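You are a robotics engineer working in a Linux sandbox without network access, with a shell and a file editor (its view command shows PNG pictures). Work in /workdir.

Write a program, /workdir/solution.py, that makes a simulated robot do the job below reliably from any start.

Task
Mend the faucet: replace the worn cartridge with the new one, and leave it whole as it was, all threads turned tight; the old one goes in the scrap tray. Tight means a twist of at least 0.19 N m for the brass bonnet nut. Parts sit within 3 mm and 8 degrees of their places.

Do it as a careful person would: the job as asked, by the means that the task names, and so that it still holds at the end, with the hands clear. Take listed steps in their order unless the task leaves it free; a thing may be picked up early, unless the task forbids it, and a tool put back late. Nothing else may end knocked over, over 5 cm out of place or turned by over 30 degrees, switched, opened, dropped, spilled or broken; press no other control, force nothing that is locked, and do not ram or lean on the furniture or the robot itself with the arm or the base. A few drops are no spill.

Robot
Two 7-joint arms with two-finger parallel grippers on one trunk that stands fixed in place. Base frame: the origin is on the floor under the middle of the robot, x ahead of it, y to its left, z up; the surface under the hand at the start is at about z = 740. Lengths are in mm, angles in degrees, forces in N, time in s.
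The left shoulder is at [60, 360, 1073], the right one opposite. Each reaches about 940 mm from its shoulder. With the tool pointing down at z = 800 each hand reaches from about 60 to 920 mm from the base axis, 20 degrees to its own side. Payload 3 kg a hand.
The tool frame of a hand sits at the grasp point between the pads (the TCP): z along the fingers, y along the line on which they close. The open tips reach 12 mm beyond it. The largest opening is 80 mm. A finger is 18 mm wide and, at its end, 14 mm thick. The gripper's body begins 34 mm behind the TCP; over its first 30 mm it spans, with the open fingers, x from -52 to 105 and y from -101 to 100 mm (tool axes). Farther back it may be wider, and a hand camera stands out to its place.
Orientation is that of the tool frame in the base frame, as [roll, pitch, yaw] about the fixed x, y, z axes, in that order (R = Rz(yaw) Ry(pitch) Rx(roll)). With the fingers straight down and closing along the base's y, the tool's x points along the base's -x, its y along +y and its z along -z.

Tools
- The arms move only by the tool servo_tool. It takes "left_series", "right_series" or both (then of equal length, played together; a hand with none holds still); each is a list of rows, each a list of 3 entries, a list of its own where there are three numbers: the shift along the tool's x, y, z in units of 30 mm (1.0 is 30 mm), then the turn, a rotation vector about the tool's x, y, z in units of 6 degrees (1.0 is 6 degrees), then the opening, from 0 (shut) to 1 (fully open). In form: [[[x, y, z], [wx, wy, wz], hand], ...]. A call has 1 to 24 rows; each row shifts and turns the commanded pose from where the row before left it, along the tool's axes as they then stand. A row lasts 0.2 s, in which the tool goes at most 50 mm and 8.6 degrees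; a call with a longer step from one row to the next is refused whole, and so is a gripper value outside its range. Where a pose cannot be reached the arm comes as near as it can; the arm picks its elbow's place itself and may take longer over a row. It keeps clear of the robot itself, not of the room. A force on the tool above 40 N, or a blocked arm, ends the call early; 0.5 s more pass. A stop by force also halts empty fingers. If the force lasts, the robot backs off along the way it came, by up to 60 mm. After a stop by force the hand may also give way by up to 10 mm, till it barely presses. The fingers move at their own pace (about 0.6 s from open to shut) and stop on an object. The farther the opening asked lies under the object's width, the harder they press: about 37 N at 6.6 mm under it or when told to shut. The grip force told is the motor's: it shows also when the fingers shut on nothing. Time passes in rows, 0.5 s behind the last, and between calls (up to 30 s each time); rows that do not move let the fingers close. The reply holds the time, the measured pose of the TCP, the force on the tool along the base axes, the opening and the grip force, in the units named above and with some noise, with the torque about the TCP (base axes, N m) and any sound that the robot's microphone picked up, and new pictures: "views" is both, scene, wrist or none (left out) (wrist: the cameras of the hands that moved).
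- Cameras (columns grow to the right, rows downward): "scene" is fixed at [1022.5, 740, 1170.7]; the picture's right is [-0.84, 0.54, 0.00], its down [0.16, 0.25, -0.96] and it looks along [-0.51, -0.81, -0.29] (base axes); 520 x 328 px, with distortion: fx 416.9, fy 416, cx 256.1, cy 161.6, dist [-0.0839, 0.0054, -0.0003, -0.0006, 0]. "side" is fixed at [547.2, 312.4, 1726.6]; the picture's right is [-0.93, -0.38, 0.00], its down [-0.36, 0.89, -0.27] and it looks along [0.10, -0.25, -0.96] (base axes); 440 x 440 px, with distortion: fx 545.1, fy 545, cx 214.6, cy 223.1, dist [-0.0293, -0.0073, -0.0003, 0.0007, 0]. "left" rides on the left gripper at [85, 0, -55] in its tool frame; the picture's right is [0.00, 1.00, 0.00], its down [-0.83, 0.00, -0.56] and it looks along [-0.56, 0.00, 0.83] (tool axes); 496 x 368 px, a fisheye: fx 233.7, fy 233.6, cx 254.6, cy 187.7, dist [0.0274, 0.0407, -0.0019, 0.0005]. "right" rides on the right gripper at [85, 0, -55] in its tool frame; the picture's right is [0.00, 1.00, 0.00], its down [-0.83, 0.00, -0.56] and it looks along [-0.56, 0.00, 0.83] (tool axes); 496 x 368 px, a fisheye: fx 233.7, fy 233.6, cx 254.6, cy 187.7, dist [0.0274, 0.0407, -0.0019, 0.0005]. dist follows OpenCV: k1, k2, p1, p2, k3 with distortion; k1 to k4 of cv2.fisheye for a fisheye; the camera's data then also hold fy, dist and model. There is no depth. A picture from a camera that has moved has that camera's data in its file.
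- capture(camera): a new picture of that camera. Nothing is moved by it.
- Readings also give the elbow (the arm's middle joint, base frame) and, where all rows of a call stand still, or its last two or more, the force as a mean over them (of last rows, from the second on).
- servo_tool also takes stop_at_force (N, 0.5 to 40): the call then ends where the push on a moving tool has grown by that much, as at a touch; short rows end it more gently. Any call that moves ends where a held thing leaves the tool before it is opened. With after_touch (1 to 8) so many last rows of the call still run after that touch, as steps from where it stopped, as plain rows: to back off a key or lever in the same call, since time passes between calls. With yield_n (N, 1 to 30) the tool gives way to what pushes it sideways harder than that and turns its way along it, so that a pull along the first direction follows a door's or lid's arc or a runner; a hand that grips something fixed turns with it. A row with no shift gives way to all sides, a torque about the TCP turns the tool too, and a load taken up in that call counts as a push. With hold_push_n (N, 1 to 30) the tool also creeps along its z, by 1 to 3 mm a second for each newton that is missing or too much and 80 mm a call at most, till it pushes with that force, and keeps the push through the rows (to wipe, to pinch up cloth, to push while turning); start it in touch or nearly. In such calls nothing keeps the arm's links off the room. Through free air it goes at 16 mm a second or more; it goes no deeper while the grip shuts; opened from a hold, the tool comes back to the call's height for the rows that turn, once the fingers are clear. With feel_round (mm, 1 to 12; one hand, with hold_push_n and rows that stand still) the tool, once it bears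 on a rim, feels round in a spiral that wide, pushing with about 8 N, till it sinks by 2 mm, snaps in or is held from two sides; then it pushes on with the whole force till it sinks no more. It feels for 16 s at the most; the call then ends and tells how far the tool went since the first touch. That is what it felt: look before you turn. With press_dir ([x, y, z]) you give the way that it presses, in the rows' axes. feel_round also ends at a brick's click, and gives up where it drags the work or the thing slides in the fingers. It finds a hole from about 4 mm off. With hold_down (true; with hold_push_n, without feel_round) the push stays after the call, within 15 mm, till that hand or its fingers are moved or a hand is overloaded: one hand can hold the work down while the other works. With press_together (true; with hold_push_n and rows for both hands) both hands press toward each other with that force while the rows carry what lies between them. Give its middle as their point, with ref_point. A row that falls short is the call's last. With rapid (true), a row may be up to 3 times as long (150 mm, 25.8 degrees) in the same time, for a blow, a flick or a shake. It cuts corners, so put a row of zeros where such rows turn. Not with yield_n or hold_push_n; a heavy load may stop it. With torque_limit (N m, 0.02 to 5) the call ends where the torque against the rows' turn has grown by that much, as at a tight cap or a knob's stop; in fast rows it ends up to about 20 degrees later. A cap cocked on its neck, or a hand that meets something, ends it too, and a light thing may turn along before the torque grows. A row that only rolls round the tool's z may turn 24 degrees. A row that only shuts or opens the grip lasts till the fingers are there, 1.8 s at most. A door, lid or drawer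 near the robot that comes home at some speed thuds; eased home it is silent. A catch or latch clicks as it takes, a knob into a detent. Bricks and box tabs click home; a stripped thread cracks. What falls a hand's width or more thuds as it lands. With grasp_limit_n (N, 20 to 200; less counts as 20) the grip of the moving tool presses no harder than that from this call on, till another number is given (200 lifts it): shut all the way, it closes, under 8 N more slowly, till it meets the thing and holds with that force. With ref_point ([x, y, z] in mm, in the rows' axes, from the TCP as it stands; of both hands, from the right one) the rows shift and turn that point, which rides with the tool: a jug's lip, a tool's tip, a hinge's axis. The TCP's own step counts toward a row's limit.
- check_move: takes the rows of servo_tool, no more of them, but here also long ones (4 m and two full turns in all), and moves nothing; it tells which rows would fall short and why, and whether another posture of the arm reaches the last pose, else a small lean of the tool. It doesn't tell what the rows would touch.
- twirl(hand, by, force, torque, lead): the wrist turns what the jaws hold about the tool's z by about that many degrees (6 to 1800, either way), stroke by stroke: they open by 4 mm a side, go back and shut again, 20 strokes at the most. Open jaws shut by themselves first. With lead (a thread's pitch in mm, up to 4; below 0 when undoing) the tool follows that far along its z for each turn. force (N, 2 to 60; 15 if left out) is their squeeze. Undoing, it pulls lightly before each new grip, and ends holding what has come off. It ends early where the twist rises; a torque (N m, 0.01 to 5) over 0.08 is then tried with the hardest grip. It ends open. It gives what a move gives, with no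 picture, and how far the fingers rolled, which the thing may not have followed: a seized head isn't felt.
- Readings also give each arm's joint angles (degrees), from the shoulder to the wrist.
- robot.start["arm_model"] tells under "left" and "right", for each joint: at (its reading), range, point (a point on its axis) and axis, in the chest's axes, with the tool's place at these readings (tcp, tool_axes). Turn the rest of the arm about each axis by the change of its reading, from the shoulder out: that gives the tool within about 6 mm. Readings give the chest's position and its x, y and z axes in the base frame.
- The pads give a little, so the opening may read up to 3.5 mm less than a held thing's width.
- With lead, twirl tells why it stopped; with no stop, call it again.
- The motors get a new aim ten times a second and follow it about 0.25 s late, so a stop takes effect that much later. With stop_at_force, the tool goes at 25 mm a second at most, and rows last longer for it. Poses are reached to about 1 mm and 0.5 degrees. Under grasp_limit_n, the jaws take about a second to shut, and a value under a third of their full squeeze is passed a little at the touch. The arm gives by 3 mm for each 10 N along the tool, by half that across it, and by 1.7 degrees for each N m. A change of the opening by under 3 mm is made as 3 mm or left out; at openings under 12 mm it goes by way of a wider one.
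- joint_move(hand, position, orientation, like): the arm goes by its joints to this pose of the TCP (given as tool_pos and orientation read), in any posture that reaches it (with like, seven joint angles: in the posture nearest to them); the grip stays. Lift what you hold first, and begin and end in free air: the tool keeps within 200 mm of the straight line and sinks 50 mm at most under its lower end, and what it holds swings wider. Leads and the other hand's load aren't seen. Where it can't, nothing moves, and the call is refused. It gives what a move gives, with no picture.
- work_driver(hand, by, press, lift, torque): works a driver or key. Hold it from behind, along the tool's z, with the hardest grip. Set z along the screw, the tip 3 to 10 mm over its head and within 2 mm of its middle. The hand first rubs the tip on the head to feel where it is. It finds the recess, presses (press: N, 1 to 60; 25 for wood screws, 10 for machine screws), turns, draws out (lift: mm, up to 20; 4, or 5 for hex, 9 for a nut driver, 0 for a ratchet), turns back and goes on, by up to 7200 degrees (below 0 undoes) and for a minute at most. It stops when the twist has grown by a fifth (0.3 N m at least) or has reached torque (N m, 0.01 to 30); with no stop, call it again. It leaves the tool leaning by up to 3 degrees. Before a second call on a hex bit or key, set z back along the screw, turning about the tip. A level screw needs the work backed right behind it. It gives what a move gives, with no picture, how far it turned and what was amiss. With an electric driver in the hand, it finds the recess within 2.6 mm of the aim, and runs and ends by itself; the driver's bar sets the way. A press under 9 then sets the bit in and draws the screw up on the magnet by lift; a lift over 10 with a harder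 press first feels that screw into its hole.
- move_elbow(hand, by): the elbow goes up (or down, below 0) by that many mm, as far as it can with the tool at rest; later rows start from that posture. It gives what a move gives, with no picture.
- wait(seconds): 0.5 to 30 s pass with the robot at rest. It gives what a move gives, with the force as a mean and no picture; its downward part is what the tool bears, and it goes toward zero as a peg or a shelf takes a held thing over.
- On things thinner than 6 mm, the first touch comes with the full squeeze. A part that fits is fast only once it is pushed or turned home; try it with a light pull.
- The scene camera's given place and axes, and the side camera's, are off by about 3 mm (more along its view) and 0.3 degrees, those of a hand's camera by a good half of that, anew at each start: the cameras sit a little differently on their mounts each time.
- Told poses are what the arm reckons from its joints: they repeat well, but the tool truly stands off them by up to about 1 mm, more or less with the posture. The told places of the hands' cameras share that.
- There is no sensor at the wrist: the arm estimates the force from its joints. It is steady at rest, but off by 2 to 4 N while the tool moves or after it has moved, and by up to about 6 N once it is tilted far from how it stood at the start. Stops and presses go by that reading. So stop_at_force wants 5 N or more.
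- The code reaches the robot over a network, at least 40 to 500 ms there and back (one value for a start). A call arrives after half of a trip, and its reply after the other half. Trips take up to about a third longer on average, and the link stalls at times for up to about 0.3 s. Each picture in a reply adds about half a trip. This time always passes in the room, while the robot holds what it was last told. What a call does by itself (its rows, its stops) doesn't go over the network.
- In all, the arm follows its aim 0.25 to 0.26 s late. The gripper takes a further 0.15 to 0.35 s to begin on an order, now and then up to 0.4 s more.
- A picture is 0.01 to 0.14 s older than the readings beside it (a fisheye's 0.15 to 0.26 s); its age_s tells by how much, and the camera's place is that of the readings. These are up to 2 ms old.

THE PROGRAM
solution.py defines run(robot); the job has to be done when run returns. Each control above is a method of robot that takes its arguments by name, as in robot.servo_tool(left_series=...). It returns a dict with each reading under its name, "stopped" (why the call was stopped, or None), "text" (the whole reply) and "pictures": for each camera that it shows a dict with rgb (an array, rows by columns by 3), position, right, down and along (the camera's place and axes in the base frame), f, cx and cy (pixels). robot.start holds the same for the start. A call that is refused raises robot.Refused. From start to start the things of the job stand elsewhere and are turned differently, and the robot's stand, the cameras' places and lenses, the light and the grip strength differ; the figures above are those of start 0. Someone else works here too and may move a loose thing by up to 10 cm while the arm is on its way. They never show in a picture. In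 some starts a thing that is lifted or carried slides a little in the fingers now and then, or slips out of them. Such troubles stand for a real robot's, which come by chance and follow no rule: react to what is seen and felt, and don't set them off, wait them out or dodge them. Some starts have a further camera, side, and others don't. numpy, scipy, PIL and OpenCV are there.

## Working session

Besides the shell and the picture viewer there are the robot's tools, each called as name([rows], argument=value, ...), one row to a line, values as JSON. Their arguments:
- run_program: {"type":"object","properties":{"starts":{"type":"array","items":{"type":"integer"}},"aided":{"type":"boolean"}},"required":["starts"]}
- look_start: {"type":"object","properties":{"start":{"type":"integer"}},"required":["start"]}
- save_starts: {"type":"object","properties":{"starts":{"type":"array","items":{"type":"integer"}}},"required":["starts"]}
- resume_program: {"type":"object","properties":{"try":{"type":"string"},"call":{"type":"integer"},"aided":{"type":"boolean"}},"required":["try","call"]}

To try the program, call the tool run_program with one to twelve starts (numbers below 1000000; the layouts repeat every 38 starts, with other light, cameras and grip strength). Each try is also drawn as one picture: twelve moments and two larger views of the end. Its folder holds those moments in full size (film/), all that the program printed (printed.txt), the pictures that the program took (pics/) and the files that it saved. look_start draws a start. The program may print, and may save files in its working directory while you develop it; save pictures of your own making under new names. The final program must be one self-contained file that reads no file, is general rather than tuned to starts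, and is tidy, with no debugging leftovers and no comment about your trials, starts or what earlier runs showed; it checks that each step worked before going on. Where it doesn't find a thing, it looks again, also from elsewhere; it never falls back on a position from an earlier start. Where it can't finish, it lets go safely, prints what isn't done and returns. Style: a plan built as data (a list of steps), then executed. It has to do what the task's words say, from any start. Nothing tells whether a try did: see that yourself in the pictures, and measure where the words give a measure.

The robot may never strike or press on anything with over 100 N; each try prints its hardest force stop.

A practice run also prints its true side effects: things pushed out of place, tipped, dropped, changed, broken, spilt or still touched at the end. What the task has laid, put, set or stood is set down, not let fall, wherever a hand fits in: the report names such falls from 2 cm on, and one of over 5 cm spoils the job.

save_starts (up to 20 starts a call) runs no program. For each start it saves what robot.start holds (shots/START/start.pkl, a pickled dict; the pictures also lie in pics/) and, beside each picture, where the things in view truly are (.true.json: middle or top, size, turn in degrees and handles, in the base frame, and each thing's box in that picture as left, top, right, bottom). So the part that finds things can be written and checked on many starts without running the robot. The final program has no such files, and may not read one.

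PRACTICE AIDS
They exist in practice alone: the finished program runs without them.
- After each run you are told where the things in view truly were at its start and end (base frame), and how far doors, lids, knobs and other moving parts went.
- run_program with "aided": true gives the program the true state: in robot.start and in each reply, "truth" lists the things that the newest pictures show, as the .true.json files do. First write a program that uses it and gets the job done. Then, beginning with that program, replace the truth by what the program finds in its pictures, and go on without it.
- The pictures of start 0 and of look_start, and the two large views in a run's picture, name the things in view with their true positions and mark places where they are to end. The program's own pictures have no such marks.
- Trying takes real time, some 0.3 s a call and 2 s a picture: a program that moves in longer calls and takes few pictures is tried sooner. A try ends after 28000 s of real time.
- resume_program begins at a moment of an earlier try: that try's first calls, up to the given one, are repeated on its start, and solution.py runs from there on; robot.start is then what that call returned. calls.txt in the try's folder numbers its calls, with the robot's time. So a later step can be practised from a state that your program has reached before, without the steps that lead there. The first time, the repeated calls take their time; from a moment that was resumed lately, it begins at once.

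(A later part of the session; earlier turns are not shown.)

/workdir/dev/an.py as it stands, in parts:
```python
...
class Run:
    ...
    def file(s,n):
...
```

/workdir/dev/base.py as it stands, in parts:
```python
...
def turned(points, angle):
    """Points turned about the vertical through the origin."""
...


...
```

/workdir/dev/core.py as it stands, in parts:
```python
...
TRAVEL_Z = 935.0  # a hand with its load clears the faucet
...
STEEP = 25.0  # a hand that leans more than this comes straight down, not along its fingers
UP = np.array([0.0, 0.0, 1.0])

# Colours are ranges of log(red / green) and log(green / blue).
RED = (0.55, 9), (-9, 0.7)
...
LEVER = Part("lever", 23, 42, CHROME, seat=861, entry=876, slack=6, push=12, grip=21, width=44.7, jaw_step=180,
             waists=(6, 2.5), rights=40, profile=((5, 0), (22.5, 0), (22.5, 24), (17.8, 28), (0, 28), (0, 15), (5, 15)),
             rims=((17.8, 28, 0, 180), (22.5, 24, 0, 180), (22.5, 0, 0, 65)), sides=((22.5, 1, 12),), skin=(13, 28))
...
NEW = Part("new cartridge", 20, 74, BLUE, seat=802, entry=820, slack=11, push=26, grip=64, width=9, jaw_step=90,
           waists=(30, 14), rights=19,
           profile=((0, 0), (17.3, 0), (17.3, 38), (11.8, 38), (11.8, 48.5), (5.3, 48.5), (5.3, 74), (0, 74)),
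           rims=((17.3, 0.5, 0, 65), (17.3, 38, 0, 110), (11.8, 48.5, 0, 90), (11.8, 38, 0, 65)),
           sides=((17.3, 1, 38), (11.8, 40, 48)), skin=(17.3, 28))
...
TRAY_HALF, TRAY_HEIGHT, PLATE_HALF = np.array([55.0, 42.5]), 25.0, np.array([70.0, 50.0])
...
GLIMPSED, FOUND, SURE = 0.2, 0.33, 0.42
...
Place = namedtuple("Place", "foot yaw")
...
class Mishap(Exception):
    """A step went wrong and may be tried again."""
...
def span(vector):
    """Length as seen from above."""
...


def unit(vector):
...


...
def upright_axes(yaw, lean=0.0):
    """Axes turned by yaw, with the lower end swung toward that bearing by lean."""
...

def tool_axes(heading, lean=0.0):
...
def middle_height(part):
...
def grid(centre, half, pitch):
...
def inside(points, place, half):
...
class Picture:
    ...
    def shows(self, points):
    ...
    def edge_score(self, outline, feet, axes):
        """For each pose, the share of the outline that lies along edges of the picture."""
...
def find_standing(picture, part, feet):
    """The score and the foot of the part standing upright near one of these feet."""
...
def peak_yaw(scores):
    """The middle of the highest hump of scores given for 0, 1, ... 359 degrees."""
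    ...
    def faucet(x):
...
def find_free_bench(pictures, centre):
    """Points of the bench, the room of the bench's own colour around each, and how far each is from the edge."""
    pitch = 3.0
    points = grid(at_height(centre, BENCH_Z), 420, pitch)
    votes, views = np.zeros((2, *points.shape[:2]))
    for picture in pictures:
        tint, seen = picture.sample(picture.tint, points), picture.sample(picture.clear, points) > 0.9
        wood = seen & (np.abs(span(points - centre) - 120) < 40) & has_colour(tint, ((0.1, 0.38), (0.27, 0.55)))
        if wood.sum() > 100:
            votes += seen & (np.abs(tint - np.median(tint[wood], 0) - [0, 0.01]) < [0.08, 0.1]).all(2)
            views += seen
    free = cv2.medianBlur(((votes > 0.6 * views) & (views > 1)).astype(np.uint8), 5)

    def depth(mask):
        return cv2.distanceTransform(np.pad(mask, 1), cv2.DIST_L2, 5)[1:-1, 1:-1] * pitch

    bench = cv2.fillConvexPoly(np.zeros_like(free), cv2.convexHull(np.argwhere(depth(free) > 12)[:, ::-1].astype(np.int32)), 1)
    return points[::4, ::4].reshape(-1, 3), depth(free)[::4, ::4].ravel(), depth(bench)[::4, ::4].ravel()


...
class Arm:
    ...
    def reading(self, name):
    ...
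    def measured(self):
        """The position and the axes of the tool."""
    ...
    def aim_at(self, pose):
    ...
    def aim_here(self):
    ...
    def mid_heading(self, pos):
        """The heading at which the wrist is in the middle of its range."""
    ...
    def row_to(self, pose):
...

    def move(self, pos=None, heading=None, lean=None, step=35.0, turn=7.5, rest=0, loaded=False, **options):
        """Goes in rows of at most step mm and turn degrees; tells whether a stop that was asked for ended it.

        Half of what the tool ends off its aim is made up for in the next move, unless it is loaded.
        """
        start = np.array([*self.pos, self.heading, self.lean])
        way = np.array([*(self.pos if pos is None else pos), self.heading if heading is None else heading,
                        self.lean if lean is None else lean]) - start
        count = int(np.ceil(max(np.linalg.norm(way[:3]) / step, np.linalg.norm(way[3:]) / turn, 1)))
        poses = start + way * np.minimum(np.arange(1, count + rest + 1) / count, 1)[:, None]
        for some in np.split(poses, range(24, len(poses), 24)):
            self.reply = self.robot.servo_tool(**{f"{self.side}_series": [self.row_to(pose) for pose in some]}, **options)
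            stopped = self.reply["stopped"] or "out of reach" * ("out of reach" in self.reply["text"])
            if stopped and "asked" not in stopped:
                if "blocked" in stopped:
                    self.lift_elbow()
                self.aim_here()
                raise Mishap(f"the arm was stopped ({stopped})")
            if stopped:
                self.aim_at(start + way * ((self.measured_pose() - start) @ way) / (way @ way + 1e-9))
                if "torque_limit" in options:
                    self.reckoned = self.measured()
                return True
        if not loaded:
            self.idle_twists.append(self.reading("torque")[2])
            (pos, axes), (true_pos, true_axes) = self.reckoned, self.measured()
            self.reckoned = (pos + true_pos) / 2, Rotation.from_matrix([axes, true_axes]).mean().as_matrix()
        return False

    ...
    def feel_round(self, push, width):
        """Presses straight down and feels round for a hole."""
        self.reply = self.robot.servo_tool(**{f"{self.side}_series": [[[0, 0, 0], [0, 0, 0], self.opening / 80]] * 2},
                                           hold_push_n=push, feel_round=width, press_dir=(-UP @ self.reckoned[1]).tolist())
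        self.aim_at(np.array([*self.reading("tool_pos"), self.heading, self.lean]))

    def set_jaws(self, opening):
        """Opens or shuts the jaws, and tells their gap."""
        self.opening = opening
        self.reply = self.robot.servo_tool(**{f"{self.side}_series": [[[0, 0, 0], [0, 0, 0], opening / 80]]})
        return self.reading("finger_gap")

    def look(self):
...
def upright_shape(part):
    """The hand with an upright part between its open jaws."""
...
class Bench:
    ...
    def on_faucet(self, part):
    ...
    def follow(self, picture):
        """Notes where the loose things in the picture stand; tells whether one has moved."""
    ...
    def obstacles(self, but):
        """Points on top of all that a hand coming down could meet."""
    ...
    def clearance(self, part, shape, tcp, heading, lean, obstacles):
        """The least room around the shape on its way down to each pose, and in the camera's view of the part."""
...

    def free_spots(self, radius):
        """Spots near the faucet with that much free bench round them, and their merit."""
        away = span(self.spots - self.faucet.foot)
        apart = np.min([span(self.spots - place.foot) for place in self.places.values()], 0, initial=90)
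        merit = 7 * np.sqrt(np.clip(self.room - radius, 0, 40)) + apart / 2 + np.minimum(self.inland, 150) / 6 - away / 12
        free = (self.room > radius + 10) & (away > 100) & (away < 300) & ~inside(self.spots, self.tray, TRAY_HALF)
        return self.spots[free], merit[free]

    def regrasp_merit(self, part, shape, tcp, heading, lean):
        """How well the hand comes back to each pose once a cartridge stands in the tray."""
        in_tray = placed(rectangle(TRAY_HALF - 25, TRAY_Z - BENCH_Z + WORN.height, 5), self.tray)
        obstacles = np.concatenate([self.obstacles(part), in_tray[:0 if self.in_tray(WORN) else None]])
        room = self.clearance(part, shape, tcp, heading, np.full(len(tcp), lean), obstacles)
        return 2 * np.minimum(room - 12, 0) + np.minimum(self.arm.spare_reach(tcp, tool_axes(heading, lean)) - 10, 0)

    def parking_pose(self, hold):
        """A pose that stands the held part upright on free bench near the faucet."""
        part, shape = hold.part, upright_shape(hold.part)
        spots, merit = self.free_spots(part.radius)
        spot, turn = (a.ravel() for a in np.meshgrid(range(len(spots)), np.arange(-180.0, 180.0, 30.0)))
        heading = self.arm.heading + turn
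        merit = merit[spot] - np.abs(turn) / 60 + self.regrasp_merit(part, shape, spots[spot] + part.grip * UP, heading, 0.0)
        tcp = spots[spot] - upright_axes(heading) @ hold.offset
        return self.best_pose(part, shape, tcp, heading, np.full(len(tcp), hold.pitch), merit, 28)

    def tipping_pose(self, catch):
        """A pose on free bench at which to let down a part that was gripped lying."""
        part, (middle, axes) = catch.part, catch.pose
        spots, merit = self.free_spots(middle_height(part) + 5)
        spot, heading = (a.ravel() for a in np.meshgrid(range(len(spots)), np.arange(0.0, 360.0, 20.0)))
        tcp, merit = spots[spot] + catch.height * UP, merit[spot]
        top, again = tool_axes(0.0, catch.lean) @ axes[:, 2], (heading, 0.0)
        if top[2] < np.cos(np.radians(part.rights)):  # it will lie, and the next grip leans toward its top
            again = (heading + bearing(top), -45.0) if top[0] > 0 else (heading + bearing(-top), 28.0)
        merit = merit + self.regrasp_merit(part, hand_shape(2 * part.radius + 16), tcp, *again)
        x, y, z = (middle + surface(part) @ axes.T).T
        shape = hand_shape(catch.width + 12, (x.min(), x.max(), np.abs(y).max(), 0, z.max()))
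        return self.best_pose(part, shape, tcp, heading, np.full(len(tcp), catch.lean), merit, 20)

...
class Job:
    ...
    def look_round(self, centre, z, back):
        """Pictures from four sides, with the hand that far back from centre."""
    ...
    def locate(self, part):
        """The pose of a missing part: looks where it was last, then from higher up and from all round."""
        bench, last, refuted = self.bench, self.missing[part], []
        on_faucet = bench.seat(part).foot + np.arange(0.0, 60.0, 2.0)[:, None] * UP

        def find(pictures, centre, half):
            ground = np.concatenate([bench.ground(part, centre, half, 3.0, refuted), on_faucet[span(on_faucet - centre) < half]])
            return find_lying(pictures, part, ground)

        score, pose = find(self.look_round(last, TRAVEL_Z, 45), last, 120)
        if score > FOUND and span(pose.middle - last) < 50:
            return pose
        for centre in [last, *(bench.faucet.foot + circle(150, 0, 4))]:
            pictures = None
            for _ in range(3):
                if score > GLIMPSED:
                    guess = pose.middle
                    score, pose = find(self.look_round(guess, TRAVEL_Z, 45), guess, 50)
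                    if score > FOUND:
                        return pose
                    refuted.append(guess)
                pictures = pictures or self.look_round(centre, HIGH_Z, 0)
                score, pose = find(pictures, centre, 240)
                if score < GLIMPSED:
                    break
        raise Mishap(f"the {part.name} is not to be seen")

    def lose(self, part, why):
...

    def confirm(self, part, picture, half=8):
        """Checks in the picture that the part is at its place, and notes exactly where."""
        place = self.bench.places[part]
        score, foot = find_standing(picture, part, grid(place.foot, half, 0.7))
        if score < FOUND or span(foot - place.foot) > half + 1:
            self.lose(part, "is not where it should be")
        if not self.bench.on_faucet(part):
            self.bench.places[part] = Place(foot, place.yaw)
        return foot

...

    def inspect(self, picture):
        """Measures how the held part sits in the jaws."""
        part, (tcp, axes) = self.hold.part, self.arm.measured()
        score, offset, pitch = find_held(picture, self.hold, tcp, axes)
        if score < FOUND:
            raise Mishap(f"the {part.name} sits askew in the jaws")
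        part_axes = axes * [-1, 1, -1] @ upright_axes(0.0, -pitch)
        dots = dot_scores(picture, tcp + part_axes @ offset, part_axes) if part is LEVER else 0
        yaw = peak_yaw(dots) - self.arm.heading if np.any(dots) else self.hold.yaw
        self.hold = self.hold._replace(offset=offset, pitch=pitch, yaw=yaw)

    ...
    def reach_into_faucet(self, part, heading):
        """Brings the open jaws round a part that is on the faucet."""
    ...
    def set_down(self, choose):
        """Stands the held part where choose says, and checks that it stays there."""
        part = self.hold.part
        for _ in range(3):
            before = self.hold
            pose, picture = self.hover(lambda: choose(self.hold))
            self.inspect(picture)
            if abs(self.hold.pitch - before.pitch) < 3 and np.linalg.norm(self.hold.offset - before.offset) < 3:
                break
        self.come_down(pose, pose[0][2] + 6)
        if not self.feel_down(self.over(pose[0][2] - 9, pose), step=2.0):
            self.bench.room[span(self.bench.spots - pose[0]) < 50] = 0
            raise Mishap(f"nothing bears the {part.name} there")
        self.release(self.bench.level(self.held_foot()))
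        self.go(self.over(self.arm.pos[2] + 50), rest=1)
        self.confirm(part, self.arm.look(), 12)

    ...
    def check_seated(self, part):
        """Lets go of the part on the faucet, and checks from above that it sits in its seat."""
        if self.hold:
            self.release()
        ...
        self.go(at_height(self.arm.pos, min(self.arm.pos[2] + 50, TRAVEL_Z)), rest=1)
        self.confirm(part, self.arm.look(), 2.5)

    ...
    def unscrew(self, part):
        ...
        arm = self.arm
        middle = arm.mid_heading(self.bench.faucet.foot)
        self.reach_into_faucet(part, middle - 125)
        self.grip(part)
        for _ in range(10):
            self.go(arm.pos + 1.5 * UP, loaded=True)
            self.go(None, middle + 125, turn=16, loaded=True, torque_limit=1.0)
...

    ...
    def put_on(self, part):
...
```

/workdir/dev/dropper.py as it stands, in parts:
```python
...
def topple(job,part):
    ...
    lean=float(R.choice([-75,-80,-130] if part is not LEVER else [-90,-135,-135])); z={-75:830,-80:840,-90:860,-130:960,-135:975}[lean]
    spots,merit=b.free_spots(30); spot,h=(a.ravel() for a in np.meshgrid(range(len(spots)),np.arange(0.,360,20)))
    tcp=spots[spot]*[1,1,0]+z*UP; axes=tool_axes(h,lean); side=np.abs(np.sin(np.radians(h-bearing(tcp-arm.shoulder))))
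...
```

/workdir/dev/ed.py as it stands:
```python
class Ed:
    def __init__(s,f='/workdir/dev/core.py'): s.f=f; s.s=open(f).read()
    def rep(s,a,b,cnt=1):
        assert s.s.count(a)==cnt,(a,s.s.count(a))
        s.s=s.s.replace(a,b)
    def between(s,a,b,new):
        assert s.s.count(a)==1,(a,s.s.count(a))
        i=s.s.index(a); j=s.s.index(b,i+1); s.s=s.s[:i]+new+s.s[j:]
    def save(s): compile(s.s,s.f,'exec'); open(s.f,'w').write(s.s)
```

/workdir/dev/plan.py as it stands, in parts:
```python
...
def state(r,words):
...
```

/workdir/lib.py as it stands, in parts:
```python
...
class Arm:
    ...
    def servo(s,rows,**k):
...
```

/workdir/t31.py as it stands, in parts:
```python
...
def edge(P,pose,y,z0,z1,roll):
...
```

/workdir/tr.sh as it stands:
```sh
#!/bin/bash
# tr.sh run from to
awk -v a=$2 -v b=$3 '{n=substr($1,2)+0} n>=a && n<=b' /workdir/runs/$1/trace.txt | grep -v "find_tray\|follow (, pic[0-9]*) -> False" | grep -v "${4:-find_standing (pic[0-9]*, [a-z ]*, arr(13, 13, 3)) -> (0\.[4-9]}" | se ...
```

View /workdir/view/f.png

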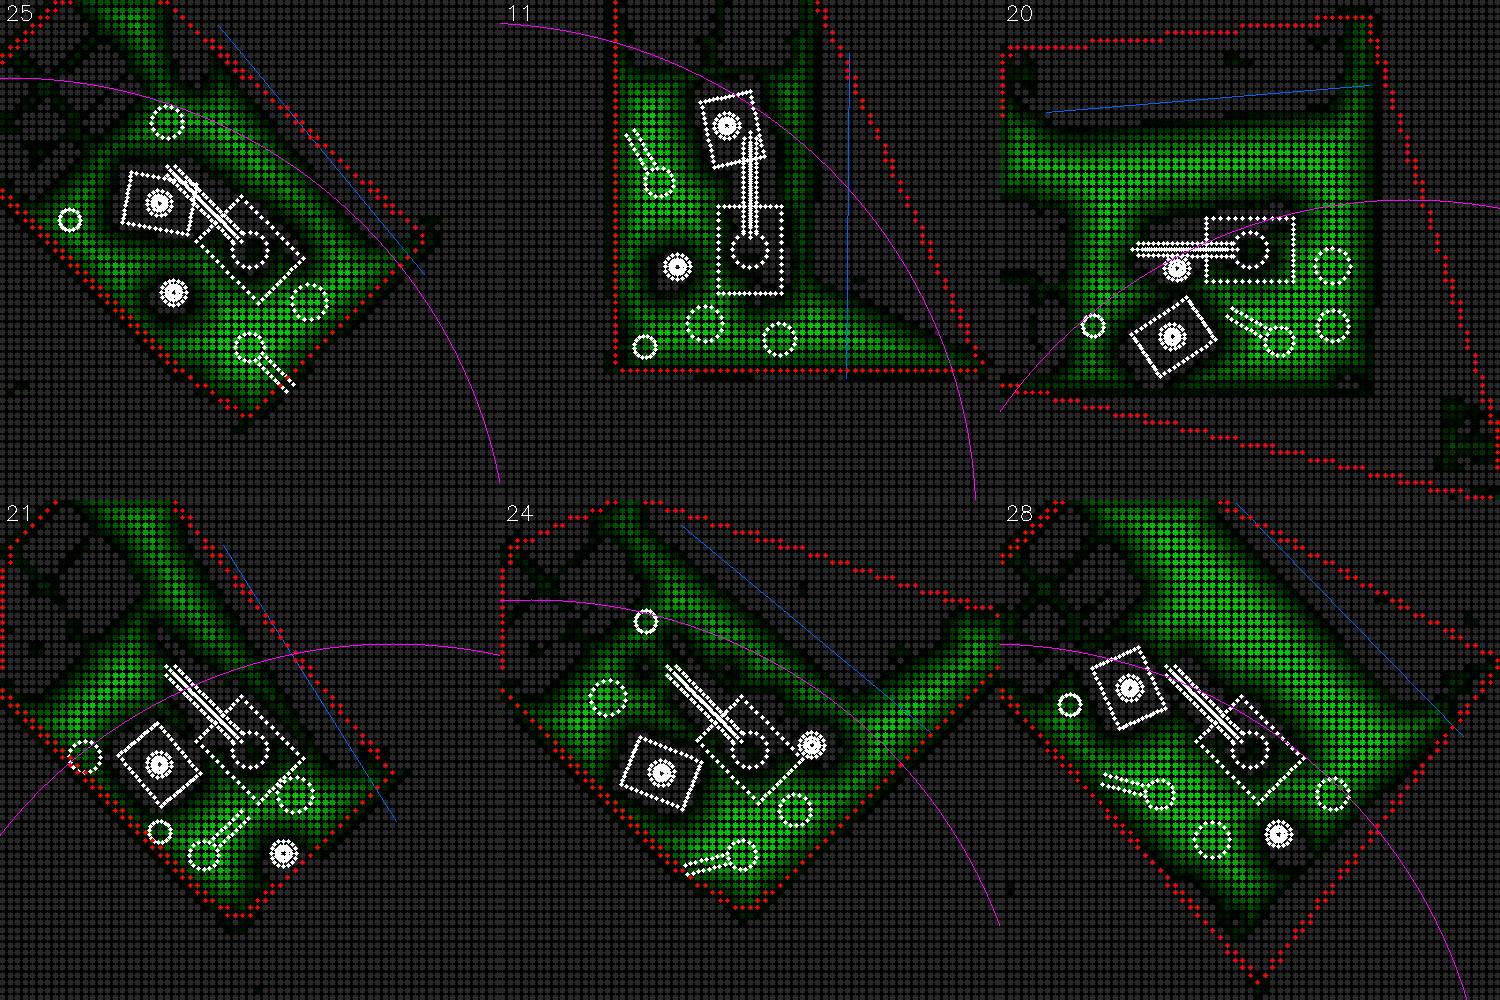

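```bash
cd /workdir; grep -l REFUSED runs/0[2-4]*/trace.txt; grep -c "follow (.*-> True" runs/029*/trace.txt runs/031*/trace.txt runs/040*/trace.txt | grep -v ":0"; cat > e1.py <<'E'
import sys; sys.path.insert(0,'dev')
from ed import Ed
e=Ed()
e.rep('''    free = cv2.medianBlur(((votes > 0.6 * views) & (views > 1)).astype(np.uint8), 5)
''','''    patches = cv2.connectedComponents(cv2.medianBlur(np.uint8((votes > 0.6 * views) & (views > 1)), 5))[1]
    if not patches.any():
        raise Mishap("no free bench is to be seen")
    free = np.uint8(patches == np.bincount(patches[patches > 0]).argmax())
''')
e.rep("cv2.convexHull(np.argwhere(depth(free) > 12)[:, ::-1].astype(np.int32))","cv2.convexHull(cv2.findNonZero(free))")
e.between('    def free_spots(self','    def regrasp_merit(','''    def free_spots(self, part, radius):
        """Spots near the faucet with that much free bench round them, and their merit.

        What can roll is kept away from the bench's edge.
        """
        away = span(self.spots - self.faucet.foot)
        apart = np.min([span(self.spots - place.foot) for place in self.places.values()], 0, initial=90)
        merit = 7 * np.sqrt(np.clip(self.room - radius, 0, 40)) + apart / 2 - away / 12
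        merit += np.minimum(self.inland, 160) / 3 * (part is not LEVER)
        free = (self.room > radius + 10) & (away > 100) & (away < 300) & ~inside(self.spots, self.tray, TRAY_HALF)
        return self.spots[free], merit[free]

''')
e.rep('self.free_spots(part.radius)','self.free_spots(part, part.radius)')
e.rep('self.free_spots(middle_height(part) + 5)','self.free_spots(part, middle_height(part) + 5)')
e.between('    def confirm(self','    def inspect(self','''    def sight(self, part, picture, half=8):
        """Where exactly the part's foot is, if the picture shows the part at its place."""
        place = self.bench.places[part]
        score, foot = find_standing(picture, part, grid(place.foot, half, 0.7))
        if score < FOUND or span(foot - place.foot) > half + 1:
            return None
        if not self.bench.on_faucet(part):
            self.bench.places[part] = Place(foot, place.yaw)
        return foot

    def confirm(self, part, half):
        """Checks that the part under the hand stands within half of its place."""
        if self.sight(part, self.arm.look(), half) is None:
            self.lose(part, "is not where it should be")

    def read_yaw(self, part):
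        """Finds out from above which way the lever or a cartridge is turned."""
        read, places = dot_scores if part is LEVER else rib_scores, self.bench.places
        for _ in range(3):
            before, scores = places[part].foot, []
            for picture in self.look_round(before, TRAVEL_Z, 0):
                self.bench.follow(picture)
                foot = self.sight(part, picture)
                if foot is not None:
                    scores.append(read(picture, foot, np.eye(3)))
            if not scores:
                self.lose(part, "is not where it should be")
            if span(places[part].foot - before) < 10:
                break
        places[part] = places[part]._replace(yaw=peak_yaw(sum(scores)))

''')
e.rep('self.confirm(part, self.arm.look(), 12)','self.confirm(part, 12)')
e.rep('self.confirm(part, self.arm.look(), 2.5)','self.confirm(part, 2.5)')
e.rep('''            self.reply = self.robot.servo_tool(**{f"{self.side}_series": [self.row_to(pose) for pose in some]}, **options)
''','''            self.servo([self.row_to(pose) for pose in some], **options)
''')
e.rep('''    def move(self, pos=None''','''    def servo(self, rows, **options):
        try:
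            self.reply = self.robot.servo_tool(**{f"{self.side}_series": rows}, **options)
        except self.robot.Refused:
            self.aim_here()
            raise

    def move(self, pos=None''')
e.between('''        self.reply = self.robot.servo_tool(**{f"{self.side}_series": [[[0, 0, 0], [0, 0, 0], self.opening''','''        self.aim_at(np.array([*self.reading("tool_pos"), self.heading''','''        self.servo([[*STILL, self.opening / 80]] * 2, hold_push_n=push, feel_round=width,
                   press_dir=(-UP @ self.reckoned[1]).tolist())
''')
e.rep('''        self.reply = self.robot.servo_tool(**{f"{self.side}_series": [[[0, 0, 0], [0, 0, 0], opening / 80]]})
''','''        for _ in range(3):
            self.servo([[*STILL, opening / 80]])
            if not self.reply["stopped"]:
                break
            self.reckoned = self.measured()
''')
e.rep('''UP = np.array([0.0, 0.0, 1.0])
''','''UP = np.array([0.0, 0.0, 1.0])
STILL = [0, 0, 0], [0, 0, 0]  # a row's shift and turn
''')
e.rep('''        middle = arm.mid_heading(self.bench.faucet.foot)
        self.reach_into_faucet(part, middle + 125)
''','''        middle = arm.mid_heading(self.bench.faucet.foot)
        if not self.bench.on_faucet(part):
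            self.put_on(part)
        self.reach_into_faucet(part, middle + 125)
''')
e.save()
w=Ed('/workdir/dev/dropper.py'); w.rep("b.free_spots(30)","b.free_spots(part,30)"); w.save()
E
python3 e1.py
```

```text
runs/033_start1/trace.txt
runs/029_start2/trace.txt:3
runs/031_start4/trace.txt:3
runs/031_start5/trace.txt:1
runs/031_start6/trace.txt:8
```

```bash
cd /workdir; for r in 031_start4 031_start5 029_start2; do echo $r; grep -B4 "follow (.*-> True" runs/$r/trace.txt | grep -v "   mv" | cut -c1-170 | head -16; done; grep REFUSED runs/033_start1/trace.txt | head -2 | cut -c1-300
```

```text
031_start4
[149] find_tray ((pic149), [634. -78. 740.], 130) -> (0.31, ([640. -30. 740.], 160))
[149] find_tray ((pic149), [634. -78. 740.], 3, (96)) -> (0.29, ([634. -76. 740.], 96))
[149] find_standing (pic149, nut, arr(13, 13, 3)) -> (0.63, [634.73  61.69 740.  ])
[149] find_standing (pic149, new cartridge, arr(13, 13, 3)) -> (0.68, [738.76  56.67 740.  ])
[149] follow (, pic149) -> True
--
[177] find_standing (pic177, lever, arr(27525, 3)) -> (0.50, [ 763.71 -165.61  757.  ])
[177] find_standing (pic177, nut, arr(13, 13, 3)) -> (0.00, None)
[177] find_standing (pic177, nut, arr(29600, 3)) -> (0.00, None)
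[177] find_standing (pic177, ring, arr(13, 13, 3)) -> (0.77, [ 624.01 -212.51  740.  ])
[177] follow (, pic177) -> True 0.5s
--
[180] find_standing (pic180, lever, arr(26451, 3)) -> (0.48, [ 707.08 -250.05  740.  ])
[180] find_standing (pic180, dome, arr(13, 13, 3)) -> (0.61, [ 826.7  -237.28  740.  ])
[180] find_standing (pic180, ring, arr(13, 13, 3)) -> (0.86, [ 623.1  -213.45  740.  ])
[180] find_standing (pic180, worn cartridge, arr(13, 13, 3)) -> (0.50, [633.11 -77.63 744.  ])
031_start5
[170] find_tray ((pic170), [662. 120. 740.], 130) -> (0.18, ([596. 142. 740.], 72))
[170] find_tray ((pic170), [662. 120. 740.], 3, (12)) -> (0.02, ([664. 122. 740.], 12))
[170] find_standing (pic170, ring, arr(13, 13, 3)) -> (0.00, None)
[170] find_standing (pic170, ring, arr(28760, 3)) -> (0.76, [581.63 185.99 740.  ])
[170] follow (, pic170) -> True
029_start2
[140] find_standing (pic140, lever, arr(13, 13, 3)) -> (0.34, [471.15  -3.12 740.  ])
[140] find_standing (pic140, dome, arr(13, 13, 3)) -> (0.54, [546.29  92.97 740.  ])
[140] find_standing (pic140, nut, arr(13, 13, 3)) -> (0.57, [690.69 308.67 740.  ])
[140] find_standing (pic140, ring, arr(13, 13, 3)) -> (0.80, [534.99 189.54 740.  ])
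[140] follow (, pic140) -> True
--
[151] find_standing (pic151, dome, arr(13, 13, 3)) -> (0.50, [547.56  94.44 740.  ])
[151] find_standing (pic151, nut, arr(13, 13, 3)) -> (0.65, [692.79 313.66 740.  ])
[151] find_standing (pic151, ring, arr(13, 13, 3)) -> (0.47, [535.7  192.44 740.  ])
[151] find_standing (pic151, worn cartridge, arr(13, 13, 3)) -> (0.44, [670.85 176.34 744.  ])
[151] follow (, pic151) -> True
--
[153] find_tray ((pic153), [670. 174. 740.], 130) -> (0.00, ([746.  70. 740.], 136))
[153] find_tray ((pic153), [670. 174. 740.], 3, (16)) -> (0.00, ([584.  88. 740.], 16))
[153] find_standing (pic153, new cartridge, arr(13, 13, 3)) -> (0.74, [617.79 -99.29 740.  ])
[153] find_standing (pic153, lever, arr(13, 13, 3)) -> (0.34, [474.3    3.68 740.  ])
[30] REFUSED row 1 steps farther than a row can; nothing moved
[33] REFUSED row 1 steps farther than a row can; nothing moved
```

run_program(starts=[20], aided=true)

```text
start 20: the program ran to its end; ended at 314 s after 195 calls; force stops 0; side effects: none; picture: runs/041_start20/film.png
truly, at the start (base frame, mm): new cartridge middle [750.0, 11.0, 777.0], turned 42.0 degrees; faucet lever middle [780.0, -70.0, 879.0], turned -90.0 degrees; chrome dome middle [780.0, -105.0, 834.0], turned -90.0 degrees; scrap tray top [638.0, 17.0, 744.0], turned -55.0 degrees; blue liner tile middle [650.0, 204.0, 748.0], turned 0.0 degrees; green tile middle [614.0, 267.0, 745.0], turned -90.0 degrees; patterned tile middle [693.0, 267.0, 745.0], turned 90.0 degrees; scrap tray middle [638.0, 17.0, 752.0], turned -55.0 degrees; green tile middle [614.0, 346.0, 745.0], turned -90.0 degrees; blue liner tile middle [785.0, 204.0, 748.0], turned 0.0 degrees; patterned tile middle [693.0, 346.0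, 745.0], turned -90.0 degrees; long white tile middle [798.0, 267.0, 745.0], turned 0.0 degrees; long white tile middle [798.0, 346.0, 745.0], turned 0.0 degrees
truly, at the end (base frame, mm): new cartridge middle [750.0, 11.0, 777.0], turned 42.0 degrees; limit ring middle [659.0, 146.0, 744.0], turned 60.0 degrees; faucet lever middle [653.0, -124.0, 760.0], turned -120.0 degrees; brass bonnet nut middle [840.0, -237.0, 761.0], turned 20.0 degrees; chrome dome middle [696.0, -225.0, 764.0], turned -60.0 degrees; worn cartridge middle [641.0, 16.0, 781.0], turned -100.0 degrees; scrap tray top [638.0, 17.0, 744.0], turned -55.0 degrees; scrap tray middle [638.0, 17.0, 752.0], turned -55.0 degrees; blue liner tile middle [650.0, 204.0, 748.0], turned 0.0 degrees; blue liner tile middle [785.0, 204.0, 748.0], turned 0.0 degrees; patterned tile middle [693.0, 267.0, 745.0], turned 90.0 degrees; green tile middle [614.0, 267.0, 745.0], turned -90.0 degrees; long white tile middle [798.0, 267.0, 745.0], turned 0.0 degrees; faucet leaflet middle [1086.0, -11.0, 873.0], turned -85.0 degrees
[164] While trying to push in the new cartridge: something is in the way of the hand.
[173] While trying to push in the new cartridge: something is in the way of the hand.
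[183] While trying to push in the new cartridge: something is in the way of the hand.
[193] While trying to push in the new cartridge: something is in the way of the hand.
[195] Not done: push in the new cartridge; put the ring back; put the nut back; tighten the nut; push the dome back on; push the lever back on; take the hand away.
```

```bash
cd /workdir; ./tr.sh 041_start20 146 184 "find_standing" | cut -c1-170; python3 - <<'E'
from dev.an import *
r=Run('041_start20'); ns=[n for n in sorted(r.L['mount']) if 146<n<164]; print(ns, r.L['side'])
cv2.imwrite('view/f.png',np.vstack([np.hstack([cv2.imread(r.file(n)) for n in ns[i:i+3]]) for i in (0,3)]))
E
```

```text
[146] STEP push in the new cartridge
[146] > lower_onto_faucet (, new cartridge)
[146] > take (, new cartridge)
[147]    mv3 t238.8 [639.7, 16.1, 935.3] [180.0, -0.1, -99.9] F[0.1, -0.1, -1.1] Tz0.06 g32.0   
[147] > read_yaw (, new cartridge)
[148]    mv20 t243.4 [751.1, 9.2, 934.1] [-179.9, 0.1, 27.9] F[-0.3, -0.5, -0.2] Tz0.12 g32.0   
[150]    mv14 t246.9 [751.6, 9.2, 935.3] [179.9, 0.4, -61.8] F[-1.9, 0.7, 0.4] Tz0.12 g32.0   
[152]    mv14 t250.4 [751.9, 9.0, 934.8] [-179.7, 0.2, -152.0] F[-1.7, 1.4, 0.5] Tz0.07 g32.0   
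[154]    mv14 t253.9 [751.6, 9.4, 935.2] [-179.9, -0.2, 118.2] F[-0.9, -0.2, 1.1] Tz-0.03 g32.0   
[155] peak_yaw (arr(360,)) -> 219.90
[155] best_pose (, new cartridge, 15) -> ([751.25   8.89 804.  ], 203.90, -24.00)
[156]    mv24 t260.8 [716.1, -7.0, 935.1] [-179.9, -15.9, -64.5] F[-0.9, 0.0, -0.3] Tz0.04 g32.0   
[157]    mv13 t264.0 [698.2, -14.3, 935.6] [179.9, -23.9, 24.0] F[-0.2, -0.6, 1.4] Tz0.16 g32.0   
[159]    mv3 t265.5 [733.5, 1.0, 846.4] [179.9, -23.8, 23.8] F[-0.6, 0.6, 0.8] Tz0.04 g32.0   
[160]    mv2 t266.5 [736.8, 2.5, 840.5] [179.9, -23.9, 23.9] F[-1.6, 0.0, 0.8] Tz0.12 g32.0 {'saf': 7}  
[162]    mv1 t267.9 [736.8, 2.5, 840.4] [179.9, -23.9, 23.9] F[-1.5, 0.0, 0.8] Tz0.14 g32.0   
[163]    mv10 t270.2 [746.3, 6.7, 816.6] [179.8, -23.9, 23.9] F[0.6, 0.4, 0.4] Tz0.12 g32.0 {'saf': 7} STOP row 8 : force 
[164]    mv4 t271.2 [746.4, 6.6, 816.6] [179.8, -23.9, 23.9] F[-0.4, -0.6, 2.7] Tz0.11 g32.0 {'saf': 7} STOP row 2 : force 
[164] PRINT While trying to push in the new cartridge: something is in the way of the hand.
[164] STEP push in the new cartridge
[164] > lower_onto_faucet (, new cartridge)
[164] > take (, new cartridge)
[165]    mv4 t272.7 [698.5, -15.5, 933.9] [179.9, -24.0, 23.8] F[-0.2, -0.5, 0.6] Tz0.01 g32.0   
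[165] best_pose (, new cartridge, 15) -> ([751.69   8.85 804.  ], 203.90, -24.00)
[166]    mv2 t273.7 [698.4, -15.2, 935.4] [179.9, -23.9, 23.9] F[0.2, 0.7, -0.3] Tz-0.03 g32.0   
[168]    mv3 t275.4 [734.1, 1.7, 846.7] [-180.0, -24.3, 23.9] F[-0.2, 0.3, -0.1] Tz0.01 g32.0   
[169]    mv2 t276.4 [737.5, 2.4, 840.8] [-180.0, -24.4, 23.9] F[-1.3, 0.0, 1.1] Tz0.05 g32.0 {'saf': 7}  
[171]    mv1 t277.8 [737.1, 3.3, 840.6] [-180.0, -24.4, 23.9] F[0.4, 0.1, 0.5] Tz0.06 g32.0   
[172]    mv10 t280.1 [746.1, 7.7, 815.4] [179.9, -23.9, 23.9] F[-0.6, -0.5, 0.6] Tz0.16 g32.0 {'saf': 7} STOP row 9 : force 
[173]    mv4 t281.1 [746.2, 7.6, 815.7] [179.8, -23.9, 23.9] F[0.7, -0.8, 0.2] Tz0.22 g32.0 {'saf': 7} STOP row 2 : force 
[173] PRINT While trying to push in the new cartridge: something is in the way of the hand.
[173] STEP push in the new cartridge
[173] > lower_onto_faucet (, new cartridge)
[173] > take (, new cartridge)
[174]    mv4 t282.6 [698.5, -14.4, 934.6] [179.9, -23.9, 23.9] F[-0.5, 1.5, -0.2] Tz-0.02 g32.0   
[174] best_pose (, new cartridge, 15) -> ([751.53   9.3  804.  ], 23.90, 8.00)
[175]    mv24 t288.0 [733.8, 1.4, 934.5] [179.7, 6.6, -149.0] F[-0.9, -1.2, 1.0] Tz0.11 g32.0   
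[176]    mv2 t289.0 [734.8, 2.1, 934.6] [179.6, 8.0, -155.9] F[-0.3, 1.1, -0.1] Tz0.07 g32.0   
[178]    mv3 t290.7 [745.7, 6.8, 846.9] [179.9, 8.0, -156.1] F[-0.7, 1.3, -0.2] Tz0.08 g32.0   
[179]    mv2 t291.6 [746.4, 7.2, 840.0] [179.9, 7.9, -156.1] F[-0.5, 0.0, -0.9] Tz0.11 g32.0 {'saf': 7}  
[181]    mv1 t292.8 [748.0, 7.0, 840.1] [179.9, 7.9, -156.1] F[-0.6, -0.4, -1.4] Tz0.14 g32.0   
[182]    mv10 t294.8 [749.8, 8.7, 821.8] [180.0, 7.9, -156.1] F[-0.1, -0.6, 1.2] Tz0.04 g32.0 {'saf': 7} STOP row 7 : force 
[183]    mv5 t295.9 [749.8, 8.7, 821.8] [180.0, 7.9, -156.1] F[-0.8, 0.8, 0.5] Tz0.05 g32.0 {'saf': 7} STOP row 3 : force 
[183] PRINT While trying to push in the new cartridge: something is in the way of the hand.
[183] STEP push in the new cartridge
[183] > lower_onto_faucet (, new cartridge)
[183] > take (, new cartridge)
[184]    mv4 t297.3 [735.1, 2.0, 934.6] [179.9, 7.9, -156.1] F[-0.9, -0.2, 0.5] Tz0.03 g32.0   
[184] best_pose (, new cartridge, 15) -> ([752.04   9.19 804.  ], 203.90, -24.00)
[149, 151, 153, 155, 158, 161] right
```

View /workdir/view/f.png

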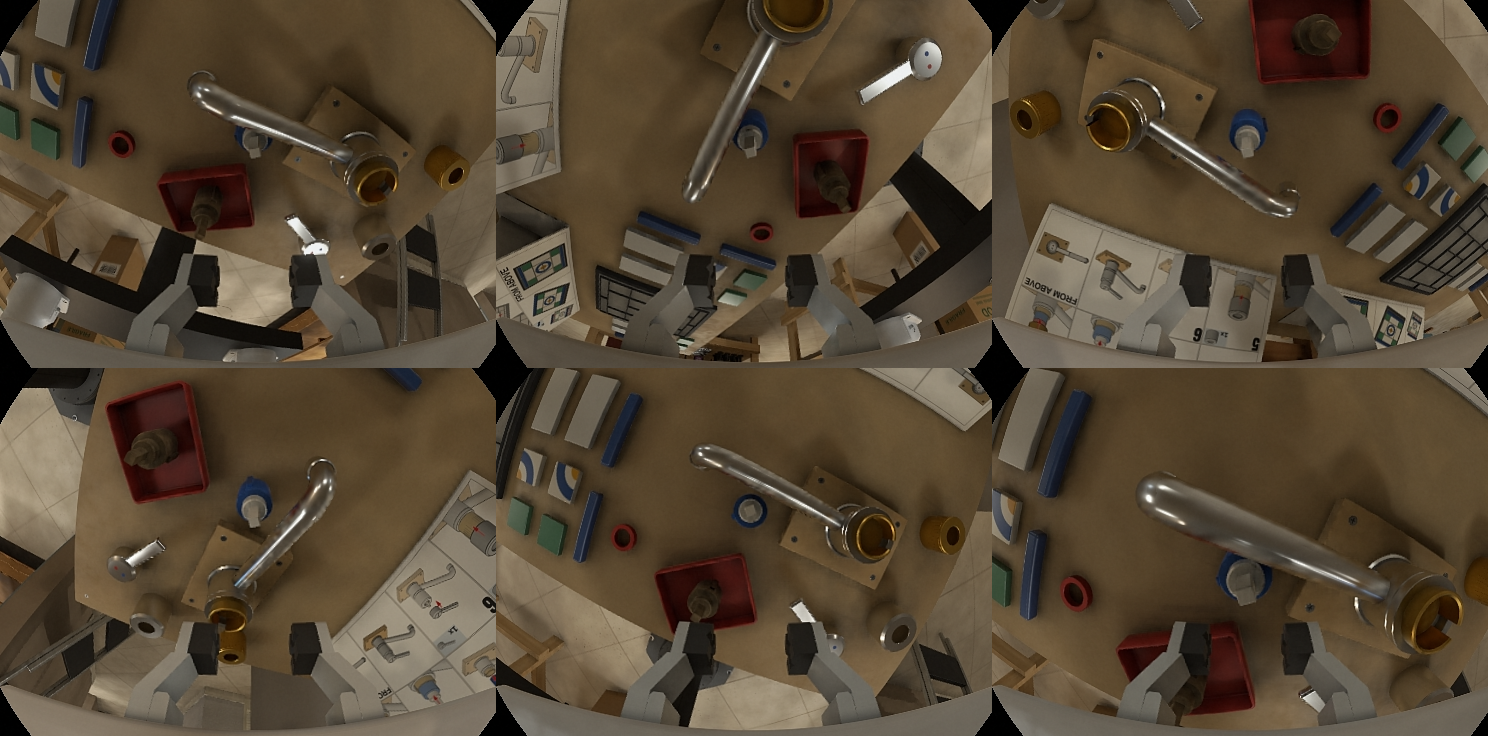

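```bash
cd /workdir; cat > t37.py <<'E'
from dev.plan import *
b=state(Run('041_start20'),'push in'); O=b.obstacles(NEW)
for tcp,h,l in [([746.3,6.7,816.6],203.9,-23.9),([746.1,7.7,815.4],203.9,-23.9),([749.8,8.7,821.8],23.9,7.9),([751.3,8.9,804],203.9,-23.9),([751.3,8.9,804],23.9,7.9),([751.3,8.9,804],23.9,24)]:
    tcp=np.array(tcp); S=upright_shape(NEW)
    L=(np.linspace([30,0,0],[178,0,0],150)@upright_axes(b.faucet.yaw).T+b.faucet.foot+812*UP-tcp)@tool_axes(h,l)
    print([float(b.clearance(NEW,S[:,[i]],tcp[None],np.array([h]),np.array([l]),O)[0].round(1)) for i in range(4)],'spout axis in tool frame',[L[np.abs(L[:,1]-y).argmin()] for y in (-100,-43,-30,30,43,100)])
print(b.faucet)
E
python3 t37.py; grep -n "spout\|Spout" -i dev/core.py
```

```text
[4.0, 3.9, 4.0, 4.0] spout axis in tool frame [array([ 50.63, -45.78,  27.47]), array([ 49.52, -43.06,  26.98]), array([ 44.35, -30.36,  24.68]), array([19.57, 30.42, 13.7 ]), array([14.39, 43.12, 11.41]), array([-4.48, 89.39,  3.05])]
[4.0, 2.7, 4.0, 4.0] spout axis in tool frame [array([ 50.92, -44.78,  26.28]), array([ 50.18, -42.97,  25.95]), array([ 45.  , -30.27,  23.66]), array([20.59, 29.6 , 12.84]), array([15.04, 43.21, 10.38]), array([-4.19, 90.38,  1.86])]
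[1.5, 6.2, 12.2, 0.2] spout axis in tool frame [array([  8.15, -89.8 ,   8.76]), array([-12.69, -42.63,  11.65]), array([-18.3 , -29.93,  12.43]), array([-44.75,  29.95,  16.1 ]), array([-50.36,  42.65,  16.88]), array([-51.56,  45.37,  17.05])]
[4.0, 0.6, 3.2, 4.0] spout axis in tool frame [array([ 50.74, -45.79,  13.74]), array([ 49.64, -43.07,  13.24]), array([ 44.46, -30.37,  10.95]), array([19.68, 30.41, -0.03]), array([14.5 , 43.11, -2.33]), array([ -4.37,  89.37, -10.68])]
[2.2, -3.8, 5.6, 1.0] spout axis in tool frame [array([  7.14, -89.37,  -9.07]), array([-13.29, -43.11,  -6.23]), array([-18.9 , -30.41,  -5.45]), array([-45.75,  30.37,  -1.73]), array([-51.36,  43.07,  -0.95]), array([-52.57,  45.79,  -0.78])]
[6.1, 0.7, -18.9, 4.3] spout axis in tool frame [array([  4.35, -89.37, -10.69]), array([-14.5 , -43.11,  -2.3 ]), array([-19.68, -30.41,   0.  ]), array([-44.44,  30.37,  11.03]), array([-49.61,  43.07,  13.33]), array([-50.72,  45.79,  13.83])]
Place(foot=array([ 779.83, -106.18,    0.  ]), yaw=np.float64(89.8652480411753))
5:the spout's bearing when the part sits in the faucet.
71:SPOUT_LENGTH, SPOUT_RADIUS, HANDLE_LENGTH = 178.0, 10.0, 92.0
836:        spout = np.linspace([30, 0, 0], [SPOUT_LENGTH, 0, 0], 20)[:, None] + circle(SPOUT_RADIUS, MOUTH_Z + 2, 4)
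837:        fixed = [spout.reshape(-1, 3), circle(28, MOUTH_Z), rectangle(PLATE_HALF, PLATE_Z)]
```

```bash
cd /workdir; cat > t38.py <<'E'
from dev.an import *
r=Run('041_start20'); F=r.L['bench']['faucet']; ns=[n for n in sorted(r.L['mount']) if 12<n<164]; P=[r.pic(n) for n in ns]
A=upright_axes(F.yaw)
for x in range(40,200,12):
    res=[]
    for z,rad in product(np.arange(780,860,1.),(8,9,10,11,12)):
        c=F.foot+A@[x,0,z]; s=[]
        for p in P:
            if not p.shows(c[None])[0]: continue
            ac=unit(np.cross(A[:,0],p.place-c)); pts=np.array([c+sg*rad*ac+d*A[:,0] for sg in(1,-1) for d in (-3,0,3)])
            s.append(p.edge_score((pts,pts+0.1*A[:,0]),np.zeros((1,3)),np.eye(3)[None])[0])
        res.append((np.mean(s),z,rad))
    print(x,np.array(max(res)))
E
time python3 t38.py
```

```text
40 [  0.26 791.     8.  ]
52 [  0.31 789.     8.  ]
64 [  0.36 799.     9.  ]
76 [  0.34 803.     9.  ]
88 [  0.38 806.     9.  ]
100 [  0.38 809.    10.  ]
112 [  0.34 810.     8.  ]
124 [  0.4 814.    9. ]
136 [  0.38 817.     9.  ]
148 [  0.44 822.     9.  ]
160 [  0.35 822.     8.  ]
172 [  0.29 812.    12.  ]
184 [  0.2 784.    9. ]
196 [  0.12 780.    12.  ]
real	0m11.937s
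user	0m11.984s
sys	0m0.108s
```

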